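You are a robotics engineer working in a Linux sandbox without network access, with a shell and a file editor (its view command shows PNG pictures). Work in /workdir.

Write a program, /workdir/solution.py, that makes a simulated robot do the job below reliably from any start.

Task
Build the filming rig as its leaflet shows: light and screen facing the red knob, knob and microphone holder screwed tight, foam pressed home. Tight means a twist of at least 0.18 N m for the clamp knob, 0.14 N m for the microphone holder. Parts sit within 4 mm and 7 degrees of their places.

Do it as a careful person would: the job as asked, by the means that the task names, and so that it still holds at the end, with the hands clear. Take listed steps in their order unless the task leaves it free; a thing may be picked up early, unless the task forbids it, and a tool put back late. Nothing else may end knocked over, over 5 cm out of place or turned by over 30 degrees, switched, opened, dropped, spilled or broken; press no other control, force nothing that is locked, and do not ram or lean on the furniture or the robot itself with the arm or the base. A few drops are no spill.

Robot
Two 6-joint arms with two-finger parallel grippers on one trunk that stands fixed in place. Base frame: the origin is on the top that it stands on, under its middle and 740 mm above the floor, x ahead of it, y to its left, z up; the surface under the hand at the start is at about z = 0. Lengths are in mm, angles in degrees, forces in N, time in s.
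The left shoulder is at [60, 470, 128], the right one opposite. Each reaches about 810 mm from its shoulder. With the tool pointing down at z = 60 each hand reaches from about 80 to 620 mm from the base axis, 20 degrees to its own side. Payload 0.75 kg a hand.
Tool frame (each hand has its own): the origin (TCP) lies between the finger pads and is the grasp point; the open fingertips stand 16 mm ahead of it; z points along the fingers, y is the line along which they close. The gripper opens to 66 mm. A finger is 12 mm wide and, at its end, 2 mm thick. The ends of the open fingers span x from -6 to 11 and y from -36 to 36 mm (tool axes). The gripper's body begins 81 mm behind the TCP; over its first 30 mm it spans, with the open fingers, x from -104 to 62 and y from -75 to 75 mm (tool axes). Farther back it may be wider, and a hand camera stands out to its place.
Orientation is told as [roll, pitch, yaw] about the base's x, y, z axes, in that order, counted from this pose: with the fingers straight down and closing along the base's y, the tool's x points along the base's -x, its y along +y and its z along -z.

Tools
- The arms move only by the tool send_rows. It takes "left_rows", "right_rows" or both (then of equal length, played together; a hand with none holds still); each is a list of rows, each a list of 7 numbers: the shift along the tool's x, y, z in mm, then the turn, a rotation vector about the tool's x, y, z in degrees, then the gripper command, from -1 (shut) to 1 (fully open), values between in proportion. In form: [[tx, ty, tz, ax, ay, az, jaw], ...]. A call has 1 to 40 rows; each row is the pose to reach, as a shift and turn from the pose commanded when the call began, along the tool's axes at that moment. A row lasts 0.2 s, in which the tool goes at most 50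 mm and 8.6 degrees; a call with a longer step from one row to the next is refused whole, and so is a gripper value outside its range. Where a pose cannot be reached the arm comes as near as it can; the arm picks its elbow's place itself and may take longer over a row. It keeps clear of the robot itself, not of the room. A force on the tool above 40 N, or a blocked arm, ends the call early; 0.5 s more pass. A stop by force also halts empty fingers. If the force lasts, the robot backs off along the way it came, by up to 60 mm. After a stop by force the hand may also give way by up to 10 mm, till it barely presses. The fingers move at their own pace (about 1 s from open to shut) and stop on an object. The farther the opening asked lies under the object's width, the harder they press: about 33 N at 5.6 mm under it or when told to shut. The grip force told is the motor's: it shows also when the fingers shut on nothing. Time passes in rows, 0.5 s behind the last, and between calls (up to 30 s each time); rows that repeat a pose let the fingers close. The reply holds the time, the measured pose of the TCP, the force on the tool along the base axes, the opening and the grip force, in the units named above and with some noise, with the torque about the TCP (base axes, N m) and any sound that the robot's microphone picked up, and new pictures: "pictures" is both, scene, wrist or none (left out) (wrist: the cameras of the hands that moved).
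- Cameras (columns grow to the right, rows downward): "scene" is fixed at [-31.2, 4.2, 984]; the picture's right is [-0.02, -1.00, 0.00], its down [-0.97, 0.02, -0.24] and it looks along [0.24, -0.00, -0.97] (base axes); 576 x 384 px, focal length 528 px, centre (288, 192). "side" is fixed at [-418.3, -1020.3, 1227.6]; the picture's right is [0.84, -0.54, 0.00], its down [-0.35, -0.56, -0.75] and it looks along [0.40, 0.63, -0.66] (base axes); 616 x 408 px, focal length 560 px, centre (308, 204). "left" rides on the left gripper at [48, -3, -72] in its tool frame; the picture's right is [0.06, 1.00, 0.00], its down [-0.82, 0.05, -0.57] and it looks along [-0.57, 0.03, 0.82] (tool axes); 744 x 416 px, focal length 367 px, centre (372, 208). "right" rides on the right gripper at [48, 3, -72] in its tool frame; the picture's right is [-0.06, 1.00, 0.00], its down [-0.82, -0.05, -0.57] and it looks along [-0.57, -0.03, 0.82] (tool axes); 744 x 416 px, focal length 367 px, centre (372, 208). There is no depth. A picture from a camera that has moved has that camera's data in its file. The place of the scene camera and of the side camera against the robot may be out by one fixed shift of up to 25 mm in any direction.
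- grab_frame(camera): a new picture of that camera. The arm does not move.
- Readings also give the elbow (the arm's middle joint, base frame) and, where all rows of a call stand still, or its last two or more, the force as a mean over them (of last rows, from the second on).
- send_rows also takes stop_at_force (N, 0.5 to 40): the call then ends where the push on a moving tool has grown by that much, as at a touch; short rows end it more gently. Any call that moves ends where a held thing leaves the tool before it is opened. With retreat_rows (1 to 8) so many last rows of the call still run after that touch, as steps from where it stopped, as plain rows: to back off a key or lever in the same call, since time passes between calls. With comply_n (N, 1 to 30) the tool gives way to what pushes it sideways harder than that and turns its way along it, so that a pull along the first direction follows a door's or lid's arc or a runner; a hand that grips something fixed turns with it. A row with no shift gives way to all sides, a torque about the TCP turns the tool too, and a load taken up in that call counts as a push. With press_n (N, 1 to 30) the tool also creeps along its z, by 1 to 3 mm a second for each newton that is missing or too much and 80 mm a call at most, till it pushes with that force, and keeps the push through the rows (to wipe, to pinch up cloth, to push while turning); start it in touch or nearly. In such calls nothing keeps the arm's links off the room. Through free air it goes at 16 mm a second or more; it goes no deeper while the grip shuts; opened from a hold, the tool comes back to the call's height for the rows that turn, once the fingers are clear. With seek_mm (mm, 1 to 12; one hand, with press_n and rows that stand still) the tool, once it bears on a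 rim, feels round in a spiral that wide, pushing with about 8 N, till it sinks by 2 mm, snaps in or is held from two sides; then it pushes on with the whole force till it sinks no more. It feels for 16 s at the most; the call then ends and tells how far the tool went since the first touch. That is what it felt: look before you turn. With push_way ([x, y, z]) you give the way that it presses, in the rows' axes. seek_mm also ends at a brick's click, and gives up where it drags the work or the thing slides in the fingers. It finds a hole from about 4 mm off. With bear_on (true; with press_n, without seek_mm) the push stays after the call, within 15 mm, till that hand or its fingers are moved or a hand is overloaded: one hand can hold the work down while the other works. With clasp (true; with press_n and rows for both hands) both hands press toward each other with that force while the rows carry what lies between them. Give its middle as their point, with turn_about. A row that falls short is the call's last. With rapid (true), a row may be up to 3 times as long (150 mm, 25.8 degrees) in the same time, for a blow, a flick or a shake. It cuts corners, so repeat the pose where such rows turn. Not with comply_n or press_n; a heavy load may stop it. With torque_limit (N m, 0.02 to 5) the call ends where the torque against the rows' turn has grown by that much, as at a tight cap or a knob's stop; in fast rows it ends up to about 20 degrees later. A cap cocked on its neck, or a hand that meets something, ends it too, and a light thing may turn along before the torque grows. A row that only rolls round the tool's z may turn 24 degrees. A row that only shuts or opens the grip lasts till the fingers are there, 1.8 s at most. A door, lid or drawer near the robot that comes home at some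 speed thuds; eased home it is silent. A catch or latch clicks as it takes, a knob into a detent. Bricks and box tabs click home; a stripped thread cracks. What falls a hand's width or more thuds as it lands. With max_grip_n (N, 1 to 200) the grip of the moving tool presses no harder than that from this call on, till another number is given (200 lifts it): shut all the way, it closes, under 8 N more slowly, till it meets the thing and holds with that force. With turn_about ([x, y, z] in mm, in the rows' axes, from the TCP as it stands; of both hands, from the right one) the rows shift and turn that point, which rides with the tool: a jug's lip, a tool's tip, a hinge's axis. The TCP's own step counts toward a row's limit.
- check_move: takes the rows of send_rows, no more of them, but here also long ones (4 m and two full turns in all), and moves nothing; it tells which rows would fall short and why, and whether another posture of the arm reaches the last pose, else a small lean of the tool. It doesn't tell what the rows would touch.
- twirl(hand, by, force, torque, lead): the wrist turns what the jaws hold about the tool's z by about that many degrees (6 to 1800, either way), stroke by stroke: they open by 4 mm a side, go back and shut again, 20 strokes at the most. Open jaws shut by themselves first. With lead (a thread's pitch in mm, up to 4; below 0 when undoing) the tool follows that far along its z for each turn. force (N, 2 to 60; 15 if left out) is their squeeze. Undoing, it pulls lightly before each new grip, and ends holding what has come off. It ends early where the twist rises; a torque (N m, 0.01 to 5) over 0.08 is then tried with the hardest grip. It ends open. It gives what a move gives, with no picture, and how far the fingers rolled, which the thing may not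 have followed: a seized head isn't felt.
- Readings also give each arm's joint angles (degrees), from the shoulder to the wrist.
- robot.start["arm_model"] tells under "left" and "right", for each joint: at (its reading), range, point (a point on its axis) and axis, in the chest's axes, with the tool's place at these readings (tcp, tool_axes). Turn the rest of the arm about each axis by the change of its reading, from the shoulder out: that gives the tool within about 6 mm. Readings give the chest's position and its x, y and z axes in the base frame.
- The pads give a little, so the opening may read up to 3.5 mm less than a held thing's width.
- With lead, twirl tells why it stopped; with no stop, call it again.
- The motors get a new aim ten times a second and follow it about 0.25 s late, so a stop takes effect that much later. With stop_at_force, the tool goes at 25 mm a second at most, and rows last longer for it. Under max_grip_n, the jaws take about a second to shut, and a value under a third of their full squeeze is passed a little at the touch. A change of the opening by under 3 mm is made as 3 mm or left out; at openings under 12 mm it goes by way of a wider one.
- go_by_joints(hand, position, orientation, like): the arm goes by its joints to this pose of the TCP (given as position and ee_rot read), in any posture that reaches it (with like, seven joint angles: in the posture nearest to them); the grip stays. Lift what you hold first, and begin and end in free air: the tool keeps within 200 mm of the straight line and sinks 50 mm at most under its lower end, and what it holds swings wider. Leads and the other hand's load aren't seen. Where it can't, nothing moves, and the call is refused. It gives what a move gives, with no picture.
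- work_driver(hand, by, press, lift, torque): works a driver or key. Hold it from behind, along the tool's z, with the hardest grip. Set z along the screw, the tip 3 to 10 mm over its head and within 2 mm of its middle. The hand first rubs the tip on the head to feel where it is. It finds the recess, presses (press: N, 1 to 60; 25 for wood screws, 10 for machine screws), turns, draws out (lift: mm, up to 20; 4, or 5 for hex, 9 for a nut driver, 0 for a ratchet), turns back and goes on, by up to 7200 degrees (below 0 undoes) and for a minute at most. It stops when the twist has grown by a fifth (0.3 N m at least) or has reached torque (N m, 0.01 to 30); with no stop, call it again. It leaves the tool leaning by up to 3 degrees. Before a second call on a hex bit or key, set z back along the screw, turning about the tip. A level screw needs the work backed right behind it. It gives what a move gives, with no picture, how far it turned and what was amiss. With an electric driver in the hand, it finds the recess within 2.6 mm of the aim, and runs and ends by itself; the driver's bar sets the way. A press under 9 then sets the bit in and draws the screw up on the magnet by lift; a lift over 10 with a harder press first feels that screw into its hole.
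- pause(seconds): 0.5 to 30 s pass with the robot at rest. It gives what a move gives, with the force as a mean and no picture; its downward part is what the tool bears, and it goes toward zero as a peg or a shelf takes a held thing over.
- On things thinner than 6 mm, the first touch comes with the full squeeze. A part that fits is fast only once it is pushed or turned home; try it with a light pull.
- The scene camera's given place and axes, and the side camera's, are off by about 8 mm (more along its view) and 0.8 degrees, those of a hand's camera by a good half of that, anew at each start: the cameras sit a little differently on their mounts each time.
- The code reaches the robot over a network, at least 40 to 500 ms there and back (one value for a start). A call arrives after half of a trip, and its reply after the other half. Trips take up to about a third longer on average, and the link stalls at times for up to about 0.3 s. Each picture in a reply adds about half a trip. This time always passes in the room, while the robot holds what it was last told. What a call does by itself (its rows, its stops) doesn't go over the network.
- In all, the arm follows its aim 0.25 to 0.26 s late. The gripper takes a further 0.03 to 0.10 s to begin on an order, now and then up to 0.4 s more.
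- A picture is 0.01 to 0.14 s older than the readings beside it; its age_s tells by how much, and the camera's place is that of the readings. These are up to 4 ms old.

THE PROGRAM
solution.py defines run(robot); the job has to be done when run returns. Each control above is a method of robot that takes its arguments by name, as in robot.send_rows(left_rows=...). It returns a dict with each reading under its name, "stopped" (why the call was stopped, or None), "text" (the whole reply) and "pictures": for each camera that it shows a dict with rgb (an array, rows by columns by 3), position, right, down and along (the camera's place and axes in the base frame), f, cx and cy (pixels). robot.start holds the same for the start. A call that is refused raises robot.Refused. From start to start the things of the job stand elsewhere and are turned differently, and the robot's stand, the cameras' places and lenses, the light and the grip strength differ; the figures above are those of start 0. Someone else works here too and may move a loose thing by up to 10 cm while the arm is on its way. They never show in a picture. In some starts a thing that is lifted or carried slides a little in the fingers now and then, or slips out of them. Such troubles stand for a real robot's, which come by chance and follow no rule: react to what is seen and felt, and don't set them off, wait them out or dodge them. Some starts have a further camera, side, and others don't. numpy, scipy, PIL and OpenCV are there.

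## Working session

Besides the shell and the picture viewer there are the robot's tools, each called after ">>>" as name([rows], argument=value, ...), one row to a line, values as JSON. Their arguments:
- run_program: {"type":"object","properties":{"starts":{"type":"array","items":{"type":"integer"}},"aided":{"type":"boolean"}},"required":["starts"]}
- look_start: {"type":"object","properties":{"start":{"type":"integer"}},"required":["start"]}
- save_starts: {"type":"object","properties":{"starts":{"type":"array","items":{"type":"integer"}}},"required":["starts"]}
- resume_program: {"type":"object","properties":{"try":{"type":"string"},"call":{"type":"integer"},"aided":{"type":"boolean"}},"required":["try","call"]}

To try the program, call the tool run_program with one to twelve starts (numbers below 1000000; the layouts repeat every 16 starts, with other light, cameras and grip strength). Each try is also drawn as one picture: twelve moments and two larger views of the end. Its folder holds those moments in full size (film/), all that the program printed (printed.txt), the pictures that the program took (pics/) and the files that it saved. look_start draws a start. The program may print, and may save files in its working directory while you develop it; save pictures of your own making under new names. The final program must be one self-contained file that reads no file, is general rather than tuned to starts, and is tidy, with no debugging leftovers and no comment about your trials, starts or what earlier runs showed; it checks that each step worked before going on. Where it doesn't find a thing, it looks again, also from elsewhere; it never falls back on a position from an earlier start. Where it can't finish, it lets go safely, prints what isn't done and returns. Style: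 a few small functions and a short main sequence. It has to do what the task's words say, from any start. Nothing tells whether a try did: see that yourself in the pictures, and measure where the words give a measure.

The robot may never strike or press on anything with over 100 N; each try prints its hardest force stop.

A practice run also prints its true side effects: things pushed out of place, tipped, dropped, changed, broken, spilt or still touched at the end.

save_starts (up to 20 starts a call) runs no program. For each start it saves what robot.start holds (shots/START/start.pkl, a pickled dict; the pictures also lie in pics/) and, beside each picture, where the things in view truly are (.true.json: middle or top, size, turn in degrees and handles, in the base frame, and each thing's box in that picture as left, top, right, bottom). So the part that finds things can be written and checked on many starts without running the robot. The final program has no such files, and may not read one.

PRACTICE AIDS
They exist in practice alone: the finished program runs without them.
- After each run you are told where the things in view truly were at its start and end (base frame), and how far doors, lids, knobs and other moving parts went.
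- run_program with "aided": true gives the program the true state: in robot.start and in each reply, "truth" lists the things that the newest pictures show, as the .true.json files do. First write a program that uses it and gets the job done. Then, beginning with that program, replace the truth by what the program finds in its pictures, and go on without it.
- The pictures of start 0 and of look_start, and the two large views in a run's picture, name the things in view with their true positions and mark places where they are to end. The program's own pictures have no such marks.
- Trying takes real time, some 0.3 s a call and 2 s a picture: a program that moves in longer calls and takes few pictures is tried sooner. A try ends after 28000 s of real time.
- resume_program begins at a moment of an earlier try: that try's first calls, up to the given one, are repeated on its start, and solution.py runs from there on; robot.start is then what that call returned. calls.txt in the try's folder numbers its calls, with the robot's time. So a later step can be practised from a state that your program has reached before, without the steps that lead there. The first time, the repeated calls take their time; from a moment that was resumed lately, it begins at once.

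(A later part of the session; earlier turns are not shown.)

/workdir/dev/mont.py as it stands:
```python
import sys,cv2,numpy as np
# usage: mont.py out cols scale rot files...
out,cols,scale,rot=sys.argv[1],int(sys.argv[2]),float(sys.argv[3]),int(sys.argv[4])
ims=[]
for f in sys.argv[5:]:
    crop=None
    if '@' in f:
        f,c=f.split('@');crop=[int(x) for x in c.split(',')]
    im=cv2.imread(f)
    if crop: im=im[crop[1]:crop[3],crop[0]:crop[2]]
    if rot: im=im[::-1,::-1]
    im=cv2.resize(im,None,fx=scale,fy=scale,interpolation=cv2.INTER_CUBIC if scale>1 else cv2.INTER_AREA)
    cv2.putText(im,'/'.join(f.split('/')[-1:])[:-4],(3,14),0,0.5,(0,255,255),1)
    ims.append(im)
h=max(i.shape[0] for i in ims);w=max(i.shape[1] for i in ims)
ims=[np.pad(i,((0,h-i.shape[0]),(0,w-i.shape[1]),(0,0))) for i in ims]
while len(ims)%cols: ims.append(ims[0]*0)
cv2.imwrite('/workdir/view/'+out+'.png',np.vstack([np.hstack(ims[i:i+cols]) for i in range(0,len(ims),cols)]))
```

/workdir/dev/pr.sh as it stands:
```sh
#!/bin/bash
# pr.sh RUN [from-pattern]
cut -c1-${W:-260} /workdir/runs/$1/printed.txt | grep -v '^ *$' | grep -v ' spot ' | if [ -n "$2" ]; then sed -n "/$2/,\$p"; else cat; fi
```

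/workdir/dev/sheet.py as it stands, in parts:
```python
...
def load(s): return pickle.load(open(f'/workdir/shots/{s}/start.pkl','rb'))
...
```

```bash
cd /workdir && W=170 dev/pr.sh 022_start0 | head -190
```

```text
[532 1017s] RESTORED /workdir/runs/020_start0/ck_532.pkl microphone
[533 1018s] CHECKPOINT microphone
[533 1018s] plan microphone 33 39 [1.4] 1.45
[533 1018s] leg left [   5.62    0.     80.87   -0.   -165.     -0.  ] [176.   -66.73  56.  ]
  pic 128 left base 0.93/70 crad 0.98/149 knob 0.98/86 boar 0.85/273 micr 0.78/123
[538 1034s]   settle [ 0.62 -0.11  0.1 ] [0. 0. 0. 0. 0. 0.]
  pic 129 left base 0.93/72 crad 0.92/60 knob 0.98/98 boar 0.78/264 micr 0.92/205
[540 1037s] at grasp [-0.2   0.26 -0.22 -1.31 -0.04  4.02] [ 0.4 -1.5  4.2]
[541 1038s] gripped microphone 24.7 26 33.3
  pic 130 left base 1.00/52 crad 0.95/93 knob 0.96/90 boar 0.77/202 micr 0.98/180
[543 1040s] lifted [ 1.13 -0.08 -3.61  0.04 -1.36 -0.07] 24.7
[544 1045s] vantage right 44 2.21 [  99.52 -154.51  189.26]
  pic 131 left base 1.00/73 crad 0.97/46 knob 0.99/33 phon 1.00/40 micr 0.96/175
  pic 132 right base 0.92/147 crad 0.81/141 knob 0.86/14 hold 0.80/98 post 0.89/40 ring 0.87/143 phon 0.94/61 boar 0.87/309 micr 0.80/143
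  pic 133 left base 1.00/75 crad 0.97/46 knob 0.98/33 phon 1.00/40 micr 0.96/179
  pic 134 right base 0.93/147 crad 0.81/141 knob 0.76/17 hold 0.79/98 post 0.90/40 ring 0.84/143 phon 0.94/61 boar 0.88/309 micr 0.80/142
[549 1050s] hover [-0.64 -1.33 39.99 -1.2   1.01  0.54] in hand [-15.44  -1.36  77.72   0.22 165.05   1.73]
[550 1054s]   settle [ 0.14 -0.53 -0.27] [-0.  0. -0.  0.  0. -0.]
[551 1056s]   settle [ 0.08  0.51 -1.25] [-0.01 -0.06  0.07  0.01 -0.01  0.08]
  pic 135 left base 1.00/75 crad 0.94/43 knob 0.99/29 hold 0.81/20 phon 0.98/39 micr 0.96/177
  pic 136 right base 0.92/147 crad 0.82/141 knob 0.88/15 hold 0.70/83 post 0.94/40 ring 0.85/143 phon 0.94/61 boar 0.86/309 micr 0.83/142
[553 1056s] hover [ 0.17 -0.6  28.63 -0.31  0.04 -0.38] in hand [-15.35  -1.57  77.87  -0.22 165.18   2.01]
[554 1058s]   sink 2.5 3.96 [ 1.  -3.7  3.9] 
[555 1059s]   sink 5.0 5.31 [ 1.1 -3.6  4.3] 
[556 1061s]   sink 7.5 6.45 [ 0.4 -2.1  2.6] 
[557 1062s]   sink 10.0 9.23 [-0.3 -1.4  4.9] 
[558 1063s]   sink 12.5 11.15 [ 0.3 -1.9  4.3] 
[559 1064s]   sink 15.0 13.73 [ 1.7 -1.9  4.5] 
[560 1065s]   sink 17.5 16.12 [ 1.6 -1.   4. ] 
[561 1066s]   sink 20.0 19.53 [ 0.5 -2.5  3.9] 
[562 1068s]   sink 22.5 21.36 [ 0.4 -2.6  4. ] 
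[563 1069s]   sink 25.0 23.83 [ 0.5 -2.   4.2] 
[564 1070s]   sink 27.5 26.85 [ 1.  -1.7  3.9] 
[565 1071s]   sink 30.0 27.93 [ 1.  -2.6  6.6] 
[566 1072s]   sink 32.5 27.97 [ 0.9 -7.  13.6] 
  pic 137 left base 0.97/83 crad 0.96/46 knob 0.92/30 phon 1.00/41 micr 0.92/177
  pic 138 right base 0.92/147 crad 0.78/141 knob 0.86/15 hold 0.60/80 post 0.92/40 ring 0.86/143 phon 0.95/67 boar 0.89/301 micr 0.77/85
[569 1073s] lowered [ 0.55 -0.39  2.76 -0.32 -1.59 -0.63] in hand [-17.34  -1.72  75.29  -0.53 162.83   1.92]
  pic 139 left base 1.00/77 crad 0.92/45 knob 0.96/32 phon 1.00/41 micr 0.89/180
  pic 140 right base 0.92/147 crad 0.81/141 knob 0.93/15 hold 0.66/83 post 0.88/40 ring 0.86/144 phon 0.94/68 boar 0.89/310 micr 0.65/138
[572 1076s] hover [ 0.97 -0.81 31.15 -0.57 -1.69 -1.39] in hand [-17.32  -1.74  76.29  -1.88 163.12   1.81]
[573 1079s]   settle [-0.65 -0.1  -0.13] [-0.03 -0.07 -0.02  0.03  0.03  0.01]
[574 1081s]   settle [-0.54 -0.22 -0.05] [-0.02 -0.14  0.11  0.08 -0.08  0.11]
[575 1084s]   settle [-0.14 -0.26 -0.33] [ 0.03  0.04 -0.23  0.04  0.24  0.17]
  pic 141 left base 0.99/77 crad 0.89/46 knob 1.00/31 phon 0.97/40 micr 0.94/177
  pic 142 right base 0.94/147 crad 0.83/141 knob 0.86/15 hold 0.68/81 post 0.90/40 ring 0.85/144 phon 0.93/67 boar 0.88/310 micr 0.89/140
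[577 1084s] hover [-0.1   0.02 28.84 -0.37  0.05  0.  ] in hand [-17.45  -2.04  77.06  -1.99 163.29   2.19]
[578 1085s]   sink 2.5 2.56 [ 1.2 -2.1  4. ] 
[579 1086s]   sink 5.0 4.51 [ 0.3 -2.1  3.6] 
[580 1088s]   sink 7.5 6.59 [ 1.3 -6.2 11.9] 
[581 1089s]   sink 10.0 10.24 [ 1.8 -3.9  3.8] 
[582 1090s]   sink 12.5 13.16 [ 0.2 -1.2  1.9] 
[583 1091s]   sink 15.0 16.06 [ 1.9 -3.9  3.9] 
[584 1092s]   sink 17.5 16.95 [ 1.1 -2.3  3.6] 
[585 1094s]   sink 20.0 19.13 [ 1.  -2.   4.1] 
[586 1095s]   sink 22.5 21.71 [ 0.9 -1.2  3.9] 
[587 1096s]   sink 25.0 24.94 [ 1.8 -1.1  3.4] 
[588 1097s]   sink 27.5 27.87 [ 1.5 -4.8  5.3] 
[589 1098s]   sink 30.0 27.9 [ 1.1 -3.5  8.3] 
[590 1099s]   sink 32.5 27.83 [ 1.  -7.5 15.9] 
[591 1101s]   sink 35.0 27.89 [ 0.2 -6.  15.7] 
  pic 143 left base 0.99/84 crad 1.00/49 knob 0.96/32 phon 0.98/43 micr 0.97/179
  pic 144 right base 0.91/147 crad 0.79/141 knob 0.87/15 hold 0.75/80 post 0.89/40 ring 0.87/143 phon 0.94/67 boar 0.87/302 micr 0.69/84
[594 1102s] lowered [ 1.27 -0.66  2.99 -0.16 -2.37 -0.21] in hand [-20.42  -2.04  73.96  -1.68 160.06   2.02]
  pic 145 left base 1.00/79 crad 1.00/49 knob 0.97/36 phon 0.97/43 micr 0.97/176
  pic 146 right base 0.91/148 crad 0.82/141 knob 0.88/15 hold 0.77/83 post 0.89/40 ring 0.91/143 phon 0.94/67 boar 0.88/311 micr 0.61/131
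[597 1105s] hover [ 1.57 -0.62 30.68 -0.25 -2.08 -0.65] in hand [-19.58  -1.81  74.45  -1.99 160.83   1.69]
[598 1108s]   settle [ 0.04 -0.38 -0.03] [ 0.04 -0.07 -0.06  0.04  0.11  0.18]
  pic 147 left base 1.00/81 crad 0.93/53 knob 0.98/45 phon 1.00/46 micr 0.98/176
  pic 148 right base 0.91/148 crad 0.78/141 knob 0.81/16 hold 0.71/81 post 0.94/40 ring 0.86/143 phon 0.95/67 boar 0.88/311 micr 0.62/136
[600 1108s] hover [-0.54  0.55 29.23  0.04  0.27  0.11] in hand [-19.66  -1.57  75.21  -1.78 161.     1.51]
[601 1110s]   settle [ 1.09  0.31 -0.09] [ 0.07 -0.12  0.   -0.04  0.09  0.2 ]
[602 1113s]   settle [ 0.24  0.46 -0.6 ] [ 0.02 -0.08 -0.07 -0.05  0.15  0.11]
  pic 149 left base 0.99/83 crad 0.94/52 knob 0.98/43 phon 1.00/45 micr 0.98/177
  pic 150 right base 0.92/148 crad 0.81/141 knob 0.71/18 hold 0.73/83 post 0.92/40 ring 0.87/144 phon 0.94/67 boar 0.88/311 micr 0.55/131
[604 1113s] hover [ 0.17 -0.51 29.54 -0.04  0.03  0.45] in hand [-19.7   -1.58  75.09  -1.26 160.95   1.62]
[605 1114s]   sink 2.5 1.17 [ 1.  -2.1  3.9] 
[606 1116s]   sink 5.0 5.19 [ 0.8 -1.7  3.9] 
[607 1117s]   sink 7.5 5.71 [-0.4 -1.9  5.8] 
[608 1118s]   sink 10.0 6.02 [ 1.2 -4.9 12.6] 
[609 1119s]   sink 12.5 10.99 [ 1.3 -2.4  4. ] 
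[610 1120s]   sink 15.0 15.04 [ 1.3 -4.7  3.8] 
[611 1122s]   sink 17.5 15.74 [ 0.8 -2.1  3.7] 
[612 1123s]   sink 20.0 19.66 [ 2.2 -3.9  4.3] 
[613 1124s]   sink 22.5 20.87 [ 1.8 -2.   4.5] 
[614 1125s]   sink 25.0 23.66 [ 1.2 -2.4  3.2] 
[615 1126s]   sink 27.5 26.53 [ 0.3 -1.9  3.6] 
[616 1127s]   sink 30.0 27.48 [ 0.8 -2.5  6.5] 
[617 1129s]   sink 32.5 27.52 [ 0.2 -7.3 14.4] 
[618 1130s]   sink 35.0 27.57 [ 0.3 -6.3 16.4] 
[619 1131s]   sink 37.5 27.6 [ 0.9 -1.3 14.7] 
  pic 151 left base 0.98/89 crad 0.97/51 knob 0.91/34 phon 1.00/44 micr 0.97/189
  pic 152 right base 0.91/149 crad 0.82/140 knob 0.73/18 hold 0.77/78 post 0.90/40 ring 0.87/144 phon 0.95/67 boar 0.87/300 micr 0.67/85
[622 1132s] lowered [ 2.31 -1.16  3.14 -0.16 -1.62  0.39] in hand [-21.77  -1.75  73.17  -1.01 158.89   1.71]
  pic 153 left base 1.00/83 crad 0.97/54 knob 0.96/43 phon 0.99/46 micr 0.97/188
  pic 154 right base 0.93/149 crad 0.79/138 knob 0.71/18 hold 0.78/88 post 0.88/40 ring 0.87/144 phon 0.91/68 boar 0.88/311 micr 0.58/126
[625 1135s] hover [ 2.24 -1.03 33.4  -0.29 -1.45  0.22] in hand [-21.24  -1.69  73.45  -1.08 159.33   1.61]
[626 1138s]   settle [ 0.53 -0.11  0.82] [ 0.02 -0.02 -0.24 -0.1   0.27  0.18]
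[627 1140s]   settle [-0.08  0.21  0.31] [-0.02 -0.07 -0.08 -0.05  0.13  0.08]
  pic 155 left base 0.98/84 crad 0.89/63 knob 0.95/54 phon 0.99/49 micr 0.96/187
  pic 156 right base 0.92/149 crad 0.81/141 knob 0.67/19 hold 0.79/82 post 0.92/40 ring 0.87/144 phon 0.93/68 boar 0.88/311 micr 0.62/129
[629 1140s] hover [-0.04 -0.06 29.95 -0.08  0.02  0.1 ] in hand [-21.2   -1.57  73.86  -1.04 159.48   1.53]
[630 1142s]   sink 2.5 2.8 [ 1.3 -1.7  3. ] 
[631 1143s]   sink 5.0 5.61 [ 0.9 -3.2  5.7] 
[632 1144s]   sink 7.5 5.64 [ 0.3 -4.  11.6] 
[633 1146s]   sink 10.0 10.2 [ 0.6 -1.9  3.4] 
[634 1147s]   sink 12.5 11.79 [ 0.8 -1.1  3.6] 
[635 1148s]   sink 15.0 15.26 [ 0.8 -3.2  3.2] 
[636 1149s]   sink 17.5 17.19 [ 0.8 -3.1  3.6] 
[637 1150s]   sink 20.0 19.89 [-0.5 -1.4  4.1] 
[638 1151s]   sink 22.5 23.87 [ 0.9 -3.6  4.3] 
[639 1153s]   sink 25.0 26.26 [ 1.  -3.5  3.6] 
[640 1154s]   sink 27.5 27.24 [ 0.7 -1.8  3.7] 
[641 1155s]   sink 30.0 27.43 [ 0.8 -7.1 14.3] 
[642 1156s]   sink 32.5 27.48 [ 1.3 -8.2 14.8] 
[643 1157s]   sink 35.0 27.54 [ 0.  -5.1 16.1] 
[644 1159s]   sink 37.5 27.63 [-0.5 -4.2 18.4] 
  pic 157 left base 0.99/93 crad 0.93/57 knob 0.91/47 phon 0.99/48 micr 0.91/152
  pic 158 right base 0.93/148 crad 0.80/141 knob 0.71/18 hold 0.65/77 post 0.91/40 ring 0.87/144 phon 0.95/68 boar 0.87/300 micr 0.65/81
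[647 1160s] lowered [ 2.68 -0.85  3.17 -0.1  -2.56 -0.22] in hand [-25.02  -1.63  71.57  -1.04 155.93   1.53]
Setback: the microphone doesn't go in.
[648 1163s] SETBACK the microphone doesn't go in
[650 1166s] plan microphone 1 40 [0.6] 0.63
[650 1166s] leg left [   6.33    0.06   75.57    1.04 -155.93   -1.53] [176.81 -67.18  56.  ]
[651 1168s] vantage right 39 2.09 [  99.89 -154.95  189.43]
  pic 159 left base 1.00/86 crad 0.83/112 knob 1.00/72 phon 0.78/59 micr 0.92/152
  pic 160 right base 0.92/148 crad 0.75/138 knob 0.77/18 hold 0.70/97 post 0.86/40 ring 0.84/145 phon 0.93/68 boar 0.89/311 micr 0.44/129
[654 1170s] vantage right 39 2.44 [ 174.75 -183.42  189.42]
  pic 161 left base 1.00/88 crad 0.82/112 knob 1.00/72 phon 0.74/59 micr 0.87/152
  pic 162 right base 0.90/40 crad 0.89/42 hold 0.70/98 post 0.70/14 ring 0.82/270 phon 0.87/57 boar 0.88/256 micr 0.56/117
  pic 163 left base 1.00/88 crad 0.81/112 knob 0.98/72 phon 0.73/59 micr 0.86/152
  pic 164 right base 0.86/40 crad 0.98/42 hold 0.72/98 post 0.52/14 ring 0.81/271 phon 0.85/57 boar 0.87/256 micr 0.56/122
[659 1174s] hover [-0.17 -0.72 42.27 -0.68  0.4  -0.03] in hand [-24.44  -2.09  71.76  -1.03 156.44   2.05]
[660 1178s]   settle [ 0.76  0.42 -0.01] [-0.   -0.14  0.09 -0.06 -0.06  0.08]
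[661 1180s]   settle [-0.65  0.39 -0.13] [-0.   -0.04 -0.1  -0.17  0.1   0.07]
[662 1182s]   settle [ 1.35  0.75 -0.2 ] [ 0.01  0.04 -0.25 -0.13  0.2   0.02]
[663 1184s]   settle [-0.27  0.39  0.32] [-0.03  0.05 -0.28 -0.21  0.17  0.06]
  pic 165 left base 0.99/88 crad 0.84/87 knob 0.98/64 phon 1.00/70 micr 0.87/152
  pic 166 right base 0.89/40 crad 0.99/42 hold 0.67/82 post 0.49/14 ring 0.82/271 phon 0.83/57 boar 0.89/256 micr 0.64/129
[665 1184s] hover [ 0.32 -0.52 29.87  0.1   0.08  0.13] in hand [-24.48  -2.43  72.21  -1.08 156.51   2.41]
[666 1186s]   sink 2.5 2.3 [-0.2 -1.1  3.7] 
[667 1188s]   sink 5.0 4.79 [ 0.4 -1.4  4.9] 
[668 1189s]   sink 7.5 4.9 [-0.3  2.6  3.9] 
[669 1190s]   sink 10.0 4.99 [0.8 1.5 6.7] 
  pic 167 left base 0.99/90 crad 0.90/80 knob 0.98/60 phon 1.00/70 micr 0.88/159
  pic 168 right base 0.86/40 crad 0.95/42 hold 0.60/80 post 0.54/14 ring 0.83/271 phon 0.87/57 boar 0.88/241 micr 0.63/113
[672 1191s] lowered [ 2.33 -0.54 20.36  0.08 -1.77  0.1 ] in hand [-26.37  -1.68  71.38  -0.96 154.89   1.64]
  pic 169 left base 1.00/87 crad 0.89/82 knob 1.00/60 phon 1.00/70 micr 0.88/159
  pic 170 right base 0.90/40 crad 0.99/42 hold 0.64/92 post 0.58/14 ring 0.82/271 phon 0.87/57 boar 0.89/252 micr 0.62/126
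[675 1194s] hover [ 3.84 -1.54 32.75 -0.16 -2.19  0.24] in hand [-26.2   -1.49  71.31  -0.87 154.97   1.44]
[676 1196s]   settle [-0.44 -0.28 -0.01] [-0.09  0.2  -0.49 -0.08  0.34  0.09]
[677 1198s]   settle [-0.14 -0.73  0.14] [-0.06  0.11 -0.34 -0.06  0.22  0.03]
[678 1201s]   settle [ 0.08  0.67 -0.64] [-0.04  0.09 -0.31 -0.08  0.26 -0.04]
[679 1203s]   settle [0.05 0.19 0.74] [-0.06  0.02 -0.22 -0.05  0.1  -0.05]
  pic 171 left base 1.00/92 crad 0.83/113 knob 0.98/74 phon 1.00/74 micr 0.85/158
  pic 172 right base 0.89/40 crad 0.97/42 hold 0.61/84 post 0.78/14 ring 0.82/271 phon 0.85/57 boar 0.89/253 micr 0.55/131
[681 1203s] hover [-0.01 -0.71 30.52 -0.3   0.18  0.12] in hand [-26.15  -1.73  71.5   -0.87 155.03   1.68]
[682 1205s]   sink 2.5 2.58 [ 0.5 -1.9  2.6] 
[683 1206s]   sink 5.0 5.77 [-0.9 -1.   4.9] 
[684 1207s]   sink 7.5 7.56 [ 1.5 -5.1  2.4] 
[685 1208s]   sink 10.0 10.35 [ 0.1 -2.2  3.9] 
[686 1209s]   sink 12.5 13.52 [0.  0.6 3.4] 
[687 1211s]   sink 15.0 15.42 [ 1.2 -1.5  3.3] 
[688 1212s]   sink 17.5 18.06 [ 0.5 -2.2  3.2] 
[689 1213s]   sink 20.0 20.32 [ 0.7 -0.6  4.8] 
[690 1214s]   sink 22.5 23.32 [0.6 0.9 2.9] 
[691 1215s]   sink 25.0 26.24 [ 0.2 -2.7  3.1] 
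[692 1216s]   sink 27.5 27.9 [ 0.7 -2.5  5. ] 
[693 1218s]   sink 30.0 28.1 [ 0.2 -2.1  8.1] 
[694 1219s]   sink 32.5 28.04 [-0.4 -5.3 14. ] 
[695 1220s]   sink 35.0 28.08 [ 0.2 -4.5 15.4] 
  pic 173 left base 0.99/102 crad 0.90/88 knob 0.94/68 phon 0.99/73 micr 0.78/159
  pic 174 right base 0.88/40 crad 0.94/42 hold 0.63/80 post 0.61/14 ring 0.82/271 phon 0.88/57 boar 0.91/167 micr 0.65/88
[698 1221s] lowered [ 2.95 -0.32  3.18 -0.23 -3.39 -0.36] in hand [-30.94  -1.47  68.44  -0.85 150.39   1.34]
  pic 175 left base 0.99/93 crad 0.77/123 knob 0.99/75 phon 0.99/76 micr 0.80/158
  pic 176 right base 0.90/40 crad 0.94/42 hold 0.64/92 post 0.81/14 ring 0.81/271 phon 0.87/58 boar 0.88/251 micr 0.57/127
[701 1224s] hover [ 4.46 -1.64 32.29 -0.52 -3.22 -0.37] in hand [-30.34  -1.45  69.04  -0.83 151.07   1.34]
[702 1227s]   settle [0.56 1.15 0.04] [-0.01  0.06 -0.24 -0.16  0.08  0.04]
[703 1229s]   settle [ 0.48  0.59 -0.76] [-0.03  0.19 -0.45 -0.23  0.18  0.13]
[704 1232s]   settle [-0.25  0.83  0.42] [-0.04  0.27 -0.66 -0.31  0.35  0.16]
[705 1234s]   settle [-0.11 -0.2   0.03] [-0.04  0.31 -0.67 -0.27  0.27  0.15]
  pic 177 left base 0.99/100 crad 0.86/156 knob 0.99/75 phon 0.98/68 micr 0.76/161
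  pic 178 right base 0.90/40 crad 0.91/42 hold 0.70/81 post 0.55/14 ring 0.83/271 phon 0.87/58 boar 0.89/244 micr 0.55/129
[707 1234s] hover [-6.29  2.04 30.81  1.36  4.72 -0.07] in hand [-24.61   0.47  71.49  -0.42 155.81  -0.52]
[708 1237s]   settle [ 0.04 -0.01 -0.24] [-0.04  0.29 -0.63 -0.23  0.24  0.09]
  pic 179 left base 0.99/94 crad 0.81/101 knob 0.95/70 phon 0.74/57 micr 0.80/160
  pic 180 right base 0.89/40 crad 0.95/42 hold 0.66/86 post 0.61/14 ring 0.82/271 phon 0.88/58 boar 0.88/257 micr 0.57/122
[710 1237s] hover [ 6.29 -1.01 29.69 -0.74 -4.47  0.17] in hand [-30.32  -0.58  68.95  -0.42 151.07   0.5 ]
[711 1240s]   settle [-0.1  -0.84  0.19] [ 0.01  0.38 -0.83 -0.38  0.44  0.23]
[712 1242s]   settle [ 0.31 -0.06 -0.22] [-0.    0.32 -0.72 -0.33  0.41  0.22]
```

```bash
cd /workdir && W=200 dev/pr.sh 022_start0 "^.7[3-9]. .*lowered" | grep -v settle | tail -75
```

```text
[751 1281s] RESULT microphone True
[752 1283s] CHECKPOINT foam
[752 1283s] plan foam 9 26 [2.3] 2.34
[752 1283s] leg right [  3.    0.   26.5   0.  180.    0. ] [176.32 -66.82 119.  ]
  pic 193 right foam 1.00/124
  pic 194 right foam 1.00/158
[759 1300s] at grasp [-0.22  0.5   0.18  0.12  0.09 -3.62] [2.1 1.  3.4]
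[760 1302s] gripped foam 38.2 42 1.1
[761 1303s] STOP send_rows stopped in row 1 (right hand): the held thing left the tool; the commanded pose is now the measured one
Setback: the right hand stopped in row 1 (right hand): the held thing left the tool; the commanded pose is now the measured one.
[761 1303s] SETBACK the right hand stopped in row 1 (right hand): the held thing left the tool; the commanded pose is now the measured one
[763 1306s] plan foam 1 27 [1.4] 1.37
[763 1306s] leg right [   3.24    0.04   25.96    0.3  -179.91    0.08] [176.32 -66.8  119.  ]
[764 1313s] vantage left 22 2.9 [258.34  23.74 250.06]
  pic 195 right base 0.99/82 crad 0.85/49 knob 0.97/68 hold 0.78/73 phon 0.99/77 micr 0.94/78 boar 0.74/237 foam 0.65/141
  pic 196 left ring 0.84/193 micr 0.85/100 foam 0.16/54
[767 1318s] vantage left 22 3.68 [243.52 105.67 279.95]
  pic 197 right base 0.99/85 crad 0.83/49 knob 0.98/68 hold 0.77/73 phon 0.98/76 micr 0.73/102 boar 0.74/236 foam 0.65/141
  pic 198 left hold 0.94/31 post 1.00/18 ring 0.96/361 phon 0.94/17 micr 0.88/87 foam 0.32/44
[770 1321s] vantage left 22 3.71 [116.31 108.74 280.1 ]
  pic 199 right base 0.99/85 crad 0.80/50 knob 0.98/68 hold 0.74/73 phon 0.98/76 micr 0.73/102 boar 0.76/236 foam 0.64/146
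  pic 200 left base 1.00/34 crad 1.00/21 hold 1.00/31 post 1.00/21 ring 0.98/236 phon 0.97/64 micr 0.90/90 foam 0.16/42
  pic 201 right base 0.99/85 crad 0.80/50 knob 0.98/68 hold 0.77/73 phon 0.98/76 micr 0.74/102 boar 0.76/236 foam 0.66/148
  pic 202 left base 1.00/34 crad 1.00/21 hold 0.98/31 post 0.99/21 ring 0.97/235 phon 0.97/64 micr 0.89/90 foam 0.21/42
[775 1324s] hover [ 3.74 -0.85 46.82 -1.03 -0.68  0.5 ] in hand [  0.07  -0.23  28.48   0.21 179.46   0.26]
  pic 203 right base 0.99/80 crad 0.66/108 knob 0.97/70 hold 0.69/85 phon 0.97/82 micr 0.46/56 boar 0.76/273 foam 0.72/159
  pic 204 left base 1.00/34 crad 1.00/21 hold 0.97/31 post 0.98/21 ring 0.97/214 phon 0.99/64 micr 0.95/85 foam 0.25/39
[779 1330s] hover [-1.21 -0.25 34.13 -0.05  0.3   0.17] in hand [  1.37  -0.17  27.26   0.38 179.73   0.28]
  pic 205 right base 0.99/78 crad 0.68/93 knob 0.98/67 hold 0.78/84 phon 0.96/81 micr 0.59/58 boar 0.76/288 foam 0.97/199
  pic 206 left base 1.00/34 crad 1.00/21 hold 0.98/31 post 1.00/21 ring 0.97/212 phon 0.99/64 micr 0.92/83 foam 1.00/41
[782 1334s] hover [-1.41  0.03 34.23 -0.25  0.2  -1.38] in hand [  3.06  -0.1   25.63  -1.65 179.86   0.44]
  pic 207 right base 0.99/71 crad 0.82/58 knob 0.95/72 hold 0.76/83 phon 0.98/80 micr 0.83/47 boar 0.74/271 foam 0.98/200
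  pic 208 left base 1.00/34 crad 1.00/21 hold 0.97/31 post 1.00/21 ring 0.96/208 phon 0.99/64 micr 0.95/81 foam 1.00/42
[785 1337s] hover [-0.02 -0.07 31.49 -0.18  0.04  0.79] in hand [  3.1   -0.08  25.56  -0.44 179.85   0.48]
[786 1338s]   sink 2.5 1.98 [1.4 2.1 3.5] 
[787 1340s]   sink 5.0 5.82 [-0.1 -0.6  2.5] 
[788 1341s]   sink 7.5 7.12 [1.1 1.5 4.4] 
[789 1342s]   sink 10.0 9.59 [0.4 2.  3.5] 
[790 1343s]   sink 12.5 11.81 [1.  1.6 4.4] 
[791 1344s]   sink 15.0 14.28 [0.9 0.2 3.9] 
[792 1346s]   sink 17.5 17.03 [0.9 0.9 3.6] 
[793 1347s]   sink 20.0 19.42 [0.  1.2 3.9] 
  pic 209 right base 1.00/63 crad 0.79/69 knob 0.94/77 hold 0.73/94 phon 0.95/81 boar 0.80/297 foam 0.98/199
  pic 210 left base 1.00/34 crad 1.00/21 hold 0.98/31 post 0.99/21 ring 0.96/227 phon 0.99/64 micr 0.95/67 foam 1.00/41
[795 1347s] lowered [ 0.55  0.47 12.04 -0.18 -0.01  1.63] in hand [  3.06  -0.07  25.61   0.59 179.83   0.45]
  pic 211 left base 1.00/34 crad 1.00/21 hold 0.98/31 post 1.00/21 ring 0.97/288 phon 0.99/64 micr 0.49/66 foam 0.98/53
  pic 212 right base 1.00/85 crad 0.82/49 knob 0.97/62 hold 0.37/24 phon 0.95/61 foam 0.99/111 boar 0.82/391
[799 1351s] inspect foam [ 0.03 -0.21  0.92 -0.19 -0.07  2.26] [0.22 0.29 0.31 0.47 0.32 2.58]
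  pic 213 right base 1.00/53 hold 0.74/15 foam 1.00/100 boar 0.76/217
  pic 214 right base 1.00/58 hold 0.66/28 foam 0.98/101 boar 0.79/178
[806 1367s] at grasp [-0.2  -0.48 -1.3   0.33  0.    0.3 ] [1.4 1.4 3.7]
[807 1370s] press 8 [-0.21 -2.18  1.77  1.02  0.15 -0.3 ] [-0.9 -1.4  8.9] heard: snap
  pic 215 right base 0.97/67 hold 0.73/40 foam 0.97/109!71 boar 0.79/167
[808 1370s] errors base [-4.  0.  0.] crad [-4.  1.  0.] knob [-4.  0.  0.] hold [-4.  0.  0.] post [-3.  0. -1.] ring [-4. -0.  0.] phon [-4.  1.  0.] micr [-5.  1. -1.] foam [-4. -1.  2.] boar [-4. 
[809 1373s] press 14 [ 0.   -2.37  2.06  1.48  0.29 -0.37] [ 1.9  5.  21.4] 
  pic 216 right base 0.97/66 hold 0.52/38 foam 0.77/107!44 boar 0.79/176
[810 1373s] errors base [-4.  0.  0.] crad [-4.  1.  0.] knob [-4.  0.  0.] hold [-4.  0.  0.] post [-3.  0. -1.] ring [-4. -0.  0.] phon [-4.  1.  0.] micr [-5. -0. -1.] foam [-4. -2.  2.] boar [-4. 
[811 1377s] press 20 [-0.45 -2.94  1.83  1.97  0.43 -0.36] [ 1.5  3.6 23.3] 
  pic 217 right base 0.98/65 hold 0.63/38 foam 0.49/107!40 boar 0.78/181
[812 1377s] errors base [-4.  0.  0.] crad [-4.  1.  0.] knob [-4.  0.  0.] hold [-4.  0.  0.] post [-3.  0. -1.] ring [-4. -0.  0.] phon [-4.  1.  0.] micr [-5. -0. -1.] foam [-4. -2.  2.] boar [-4. 
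[813 1380s] press 26 [-0.18 -3.69  1.94  2.65  0.62 -0.44] [ 1.   5.7 31.2] 
  pic 218 right base 0.96/65 hold 0.58/38 foam 0.10/107 boar 0.79/191
[814 1380s] errors base [-4.  0.  0.] crad [-4.  1.  0.] knob [-4.  0.  0.] hold [-4.  0.  0.] post [-3.  0. -1.] ring [-4. -0.  0.] phon [-4.  1.  0.] micr [-5. -0. -1.] foam [-4. -3.  2.] boar [-4. 
[815 1383s] press 30 [-0.57 -4.66  1.84  3.47  0.82 -0.42] [ 1.1  7.4 34.9] 
  pic 219 right base 0.95/65 hold 0.65/35 foam 0.11/107 boar 0.79/205
[816 1383s] errors base [-4.  0.  0.] crad [-4.  1.  0.] knob [-4.  0.  0.] hold [-4.  0.  0.] post [-3.  0. -1.] ring [-4. -0.  0.] phon [-4.  1.  0.] micr [-5. -1. -1.] foam [-4. -4.  2.] boar [-5. 
  pic 220 left base 0.97/79 crad 0.91/64 knob 0.97/31 hold 0.93/35 phon 0.83/30 boar 0.92/308
  pic 221 right base 1.00/53 hold 0.57/19 foam 1.00/105 boar 0.77/165
[821 1389s] inspect foam [ 0.45 -0.56 -1.34 -0.05 -0.16  3.3 ] [0.33 0.31 0.72 0.32 0.46 2.96]
[821 1389s] errors base [-4.  1.  0.] crad [-3.  1.  0.] knob [-3.  1.  0.] hold [-4.  1.  0.] post [-3.  1. -1.] ring [-4.  0.  0.] phon [-3.  1.  0.] micr [-4.  1. -1.] foam [-4.  1. -0.] boar [-4. 
[821 1389s] RESULT foam True
  pic 222 scene base 0.99/112 crad 0.96/98 knob 1.00/28 hold 0.91/17 ring 0.96/227 phon 0.79/51 foam 1.00/29 boar 0.95/266
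  pic 223 side base 0.87/35 crad 0.98/32 hold 1.00/27 ring 0.98/145 phon 1.00/19 foam 1.00/17 boar 0.90/145
[825 1396s] VERDICT crad [1. 0. 0.] t0 y0 knob [ 1. -1.  0.] t0 y0 hold [0. 1. 0.] t0 y0 post [ 0. -1.  0.] t0 y0 ring [-1. -1.  1.] t0 y0 phon [-2. -1.  0.] t0 y0 micr [0. 1. 1.] t0 y0 foam [ 0.  1. 
41.395001483
```

```bash
cd /workdir && R=runs/022_start0; python dev/mont.py m 3 0.7 0 $R/v195.jpg@450,0,1100,600 $R/v203.jpg@450,0,1100,600 $R/v205.jpg@450,0,1100,600 $R/v204.jpg@450,0,1100,600 $R/v206.jpg@450,0,1100,600 $R/v162.jpg@450,0,1100,600
```

```text
(no output)
```

View /workdir/view/m.png

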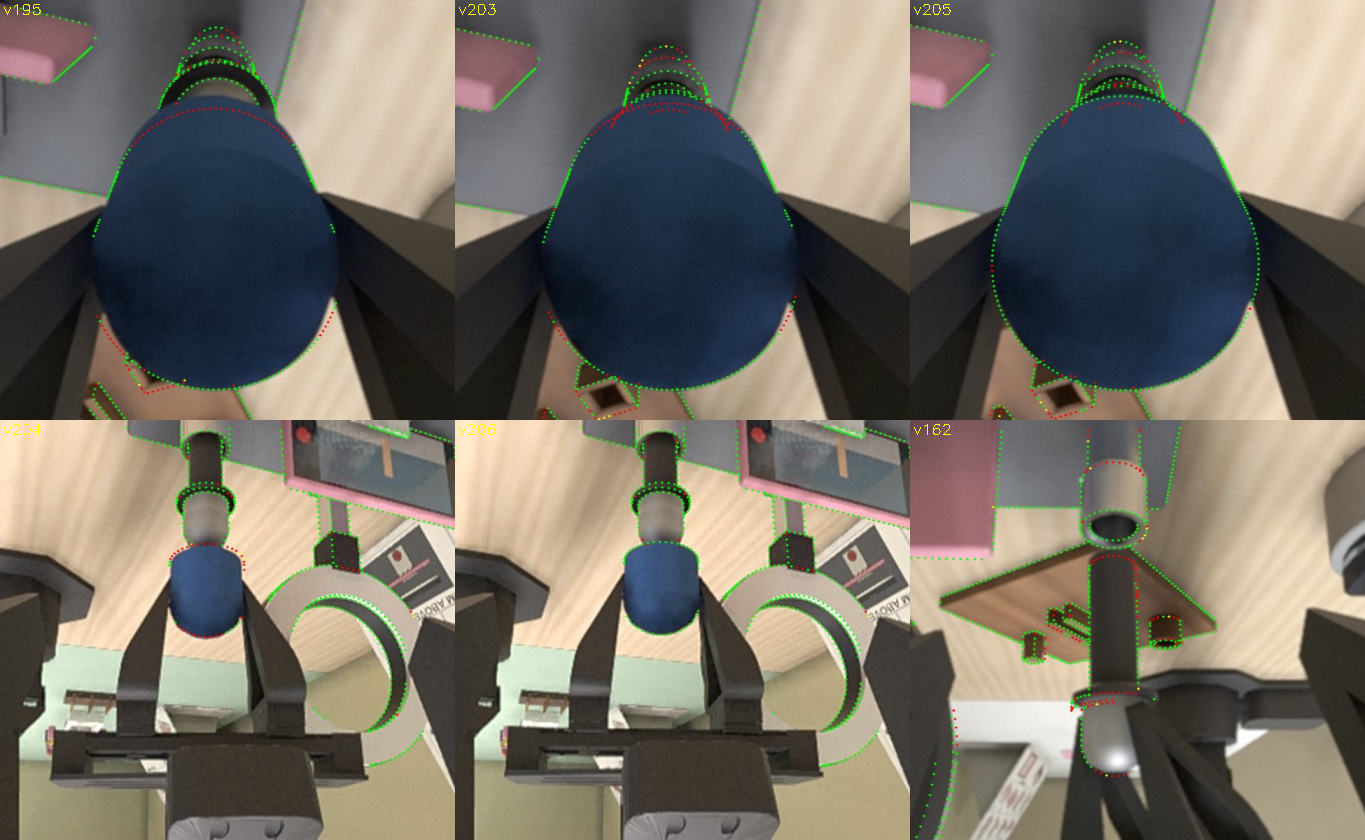

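```bash
cd /workdir && R=runs/022_start0; python - <<'E'
import json,glob
for t in json.load(open(glob.glob('/workdir/shots/0/pics/*scene.true.json')[0]))['things']: print(t['name'],t['size'],t['foot_top_z'])
E
python dev/mont.py m 4 2.2 1 $R/v200.jpg@660,0,820,260 $R/v198.jpg@660,0,820,260  $R/v196.jpg@660,0,820,260 $R/v162.jpg@660,250,820,520
```

```text
filming rig base [250.0, 160.0, 44.0] [0.0, 44.0]
square post [16.0, 16.0, 95.0] [12.0, 107.0]
ring light [146.0, 24.0, 171.0] [18.0, 189.0]
phone cradle [50.0, 79.0, 34.0] [0.0, 34.0]
phone [144.0, 9.0, 70.0] [12.0, 82.0]
microphone [34.0, 34.0, 89.0] [0.0, 89.0]
clamp knob [27.0, 27.0, 26.0] [0.0, 26.0]
microphone holder [29.0, 29.0, 64.0] [-2.0, 30.0]
foam cover [42.0, 42.0, 42.0] [0.0, 42.0]
leaflet [420.0, 193.0, 265.0] [0.0, 265.0]
parts board [190.0, 190.0, 40.0] [0.0, 40.0]
```

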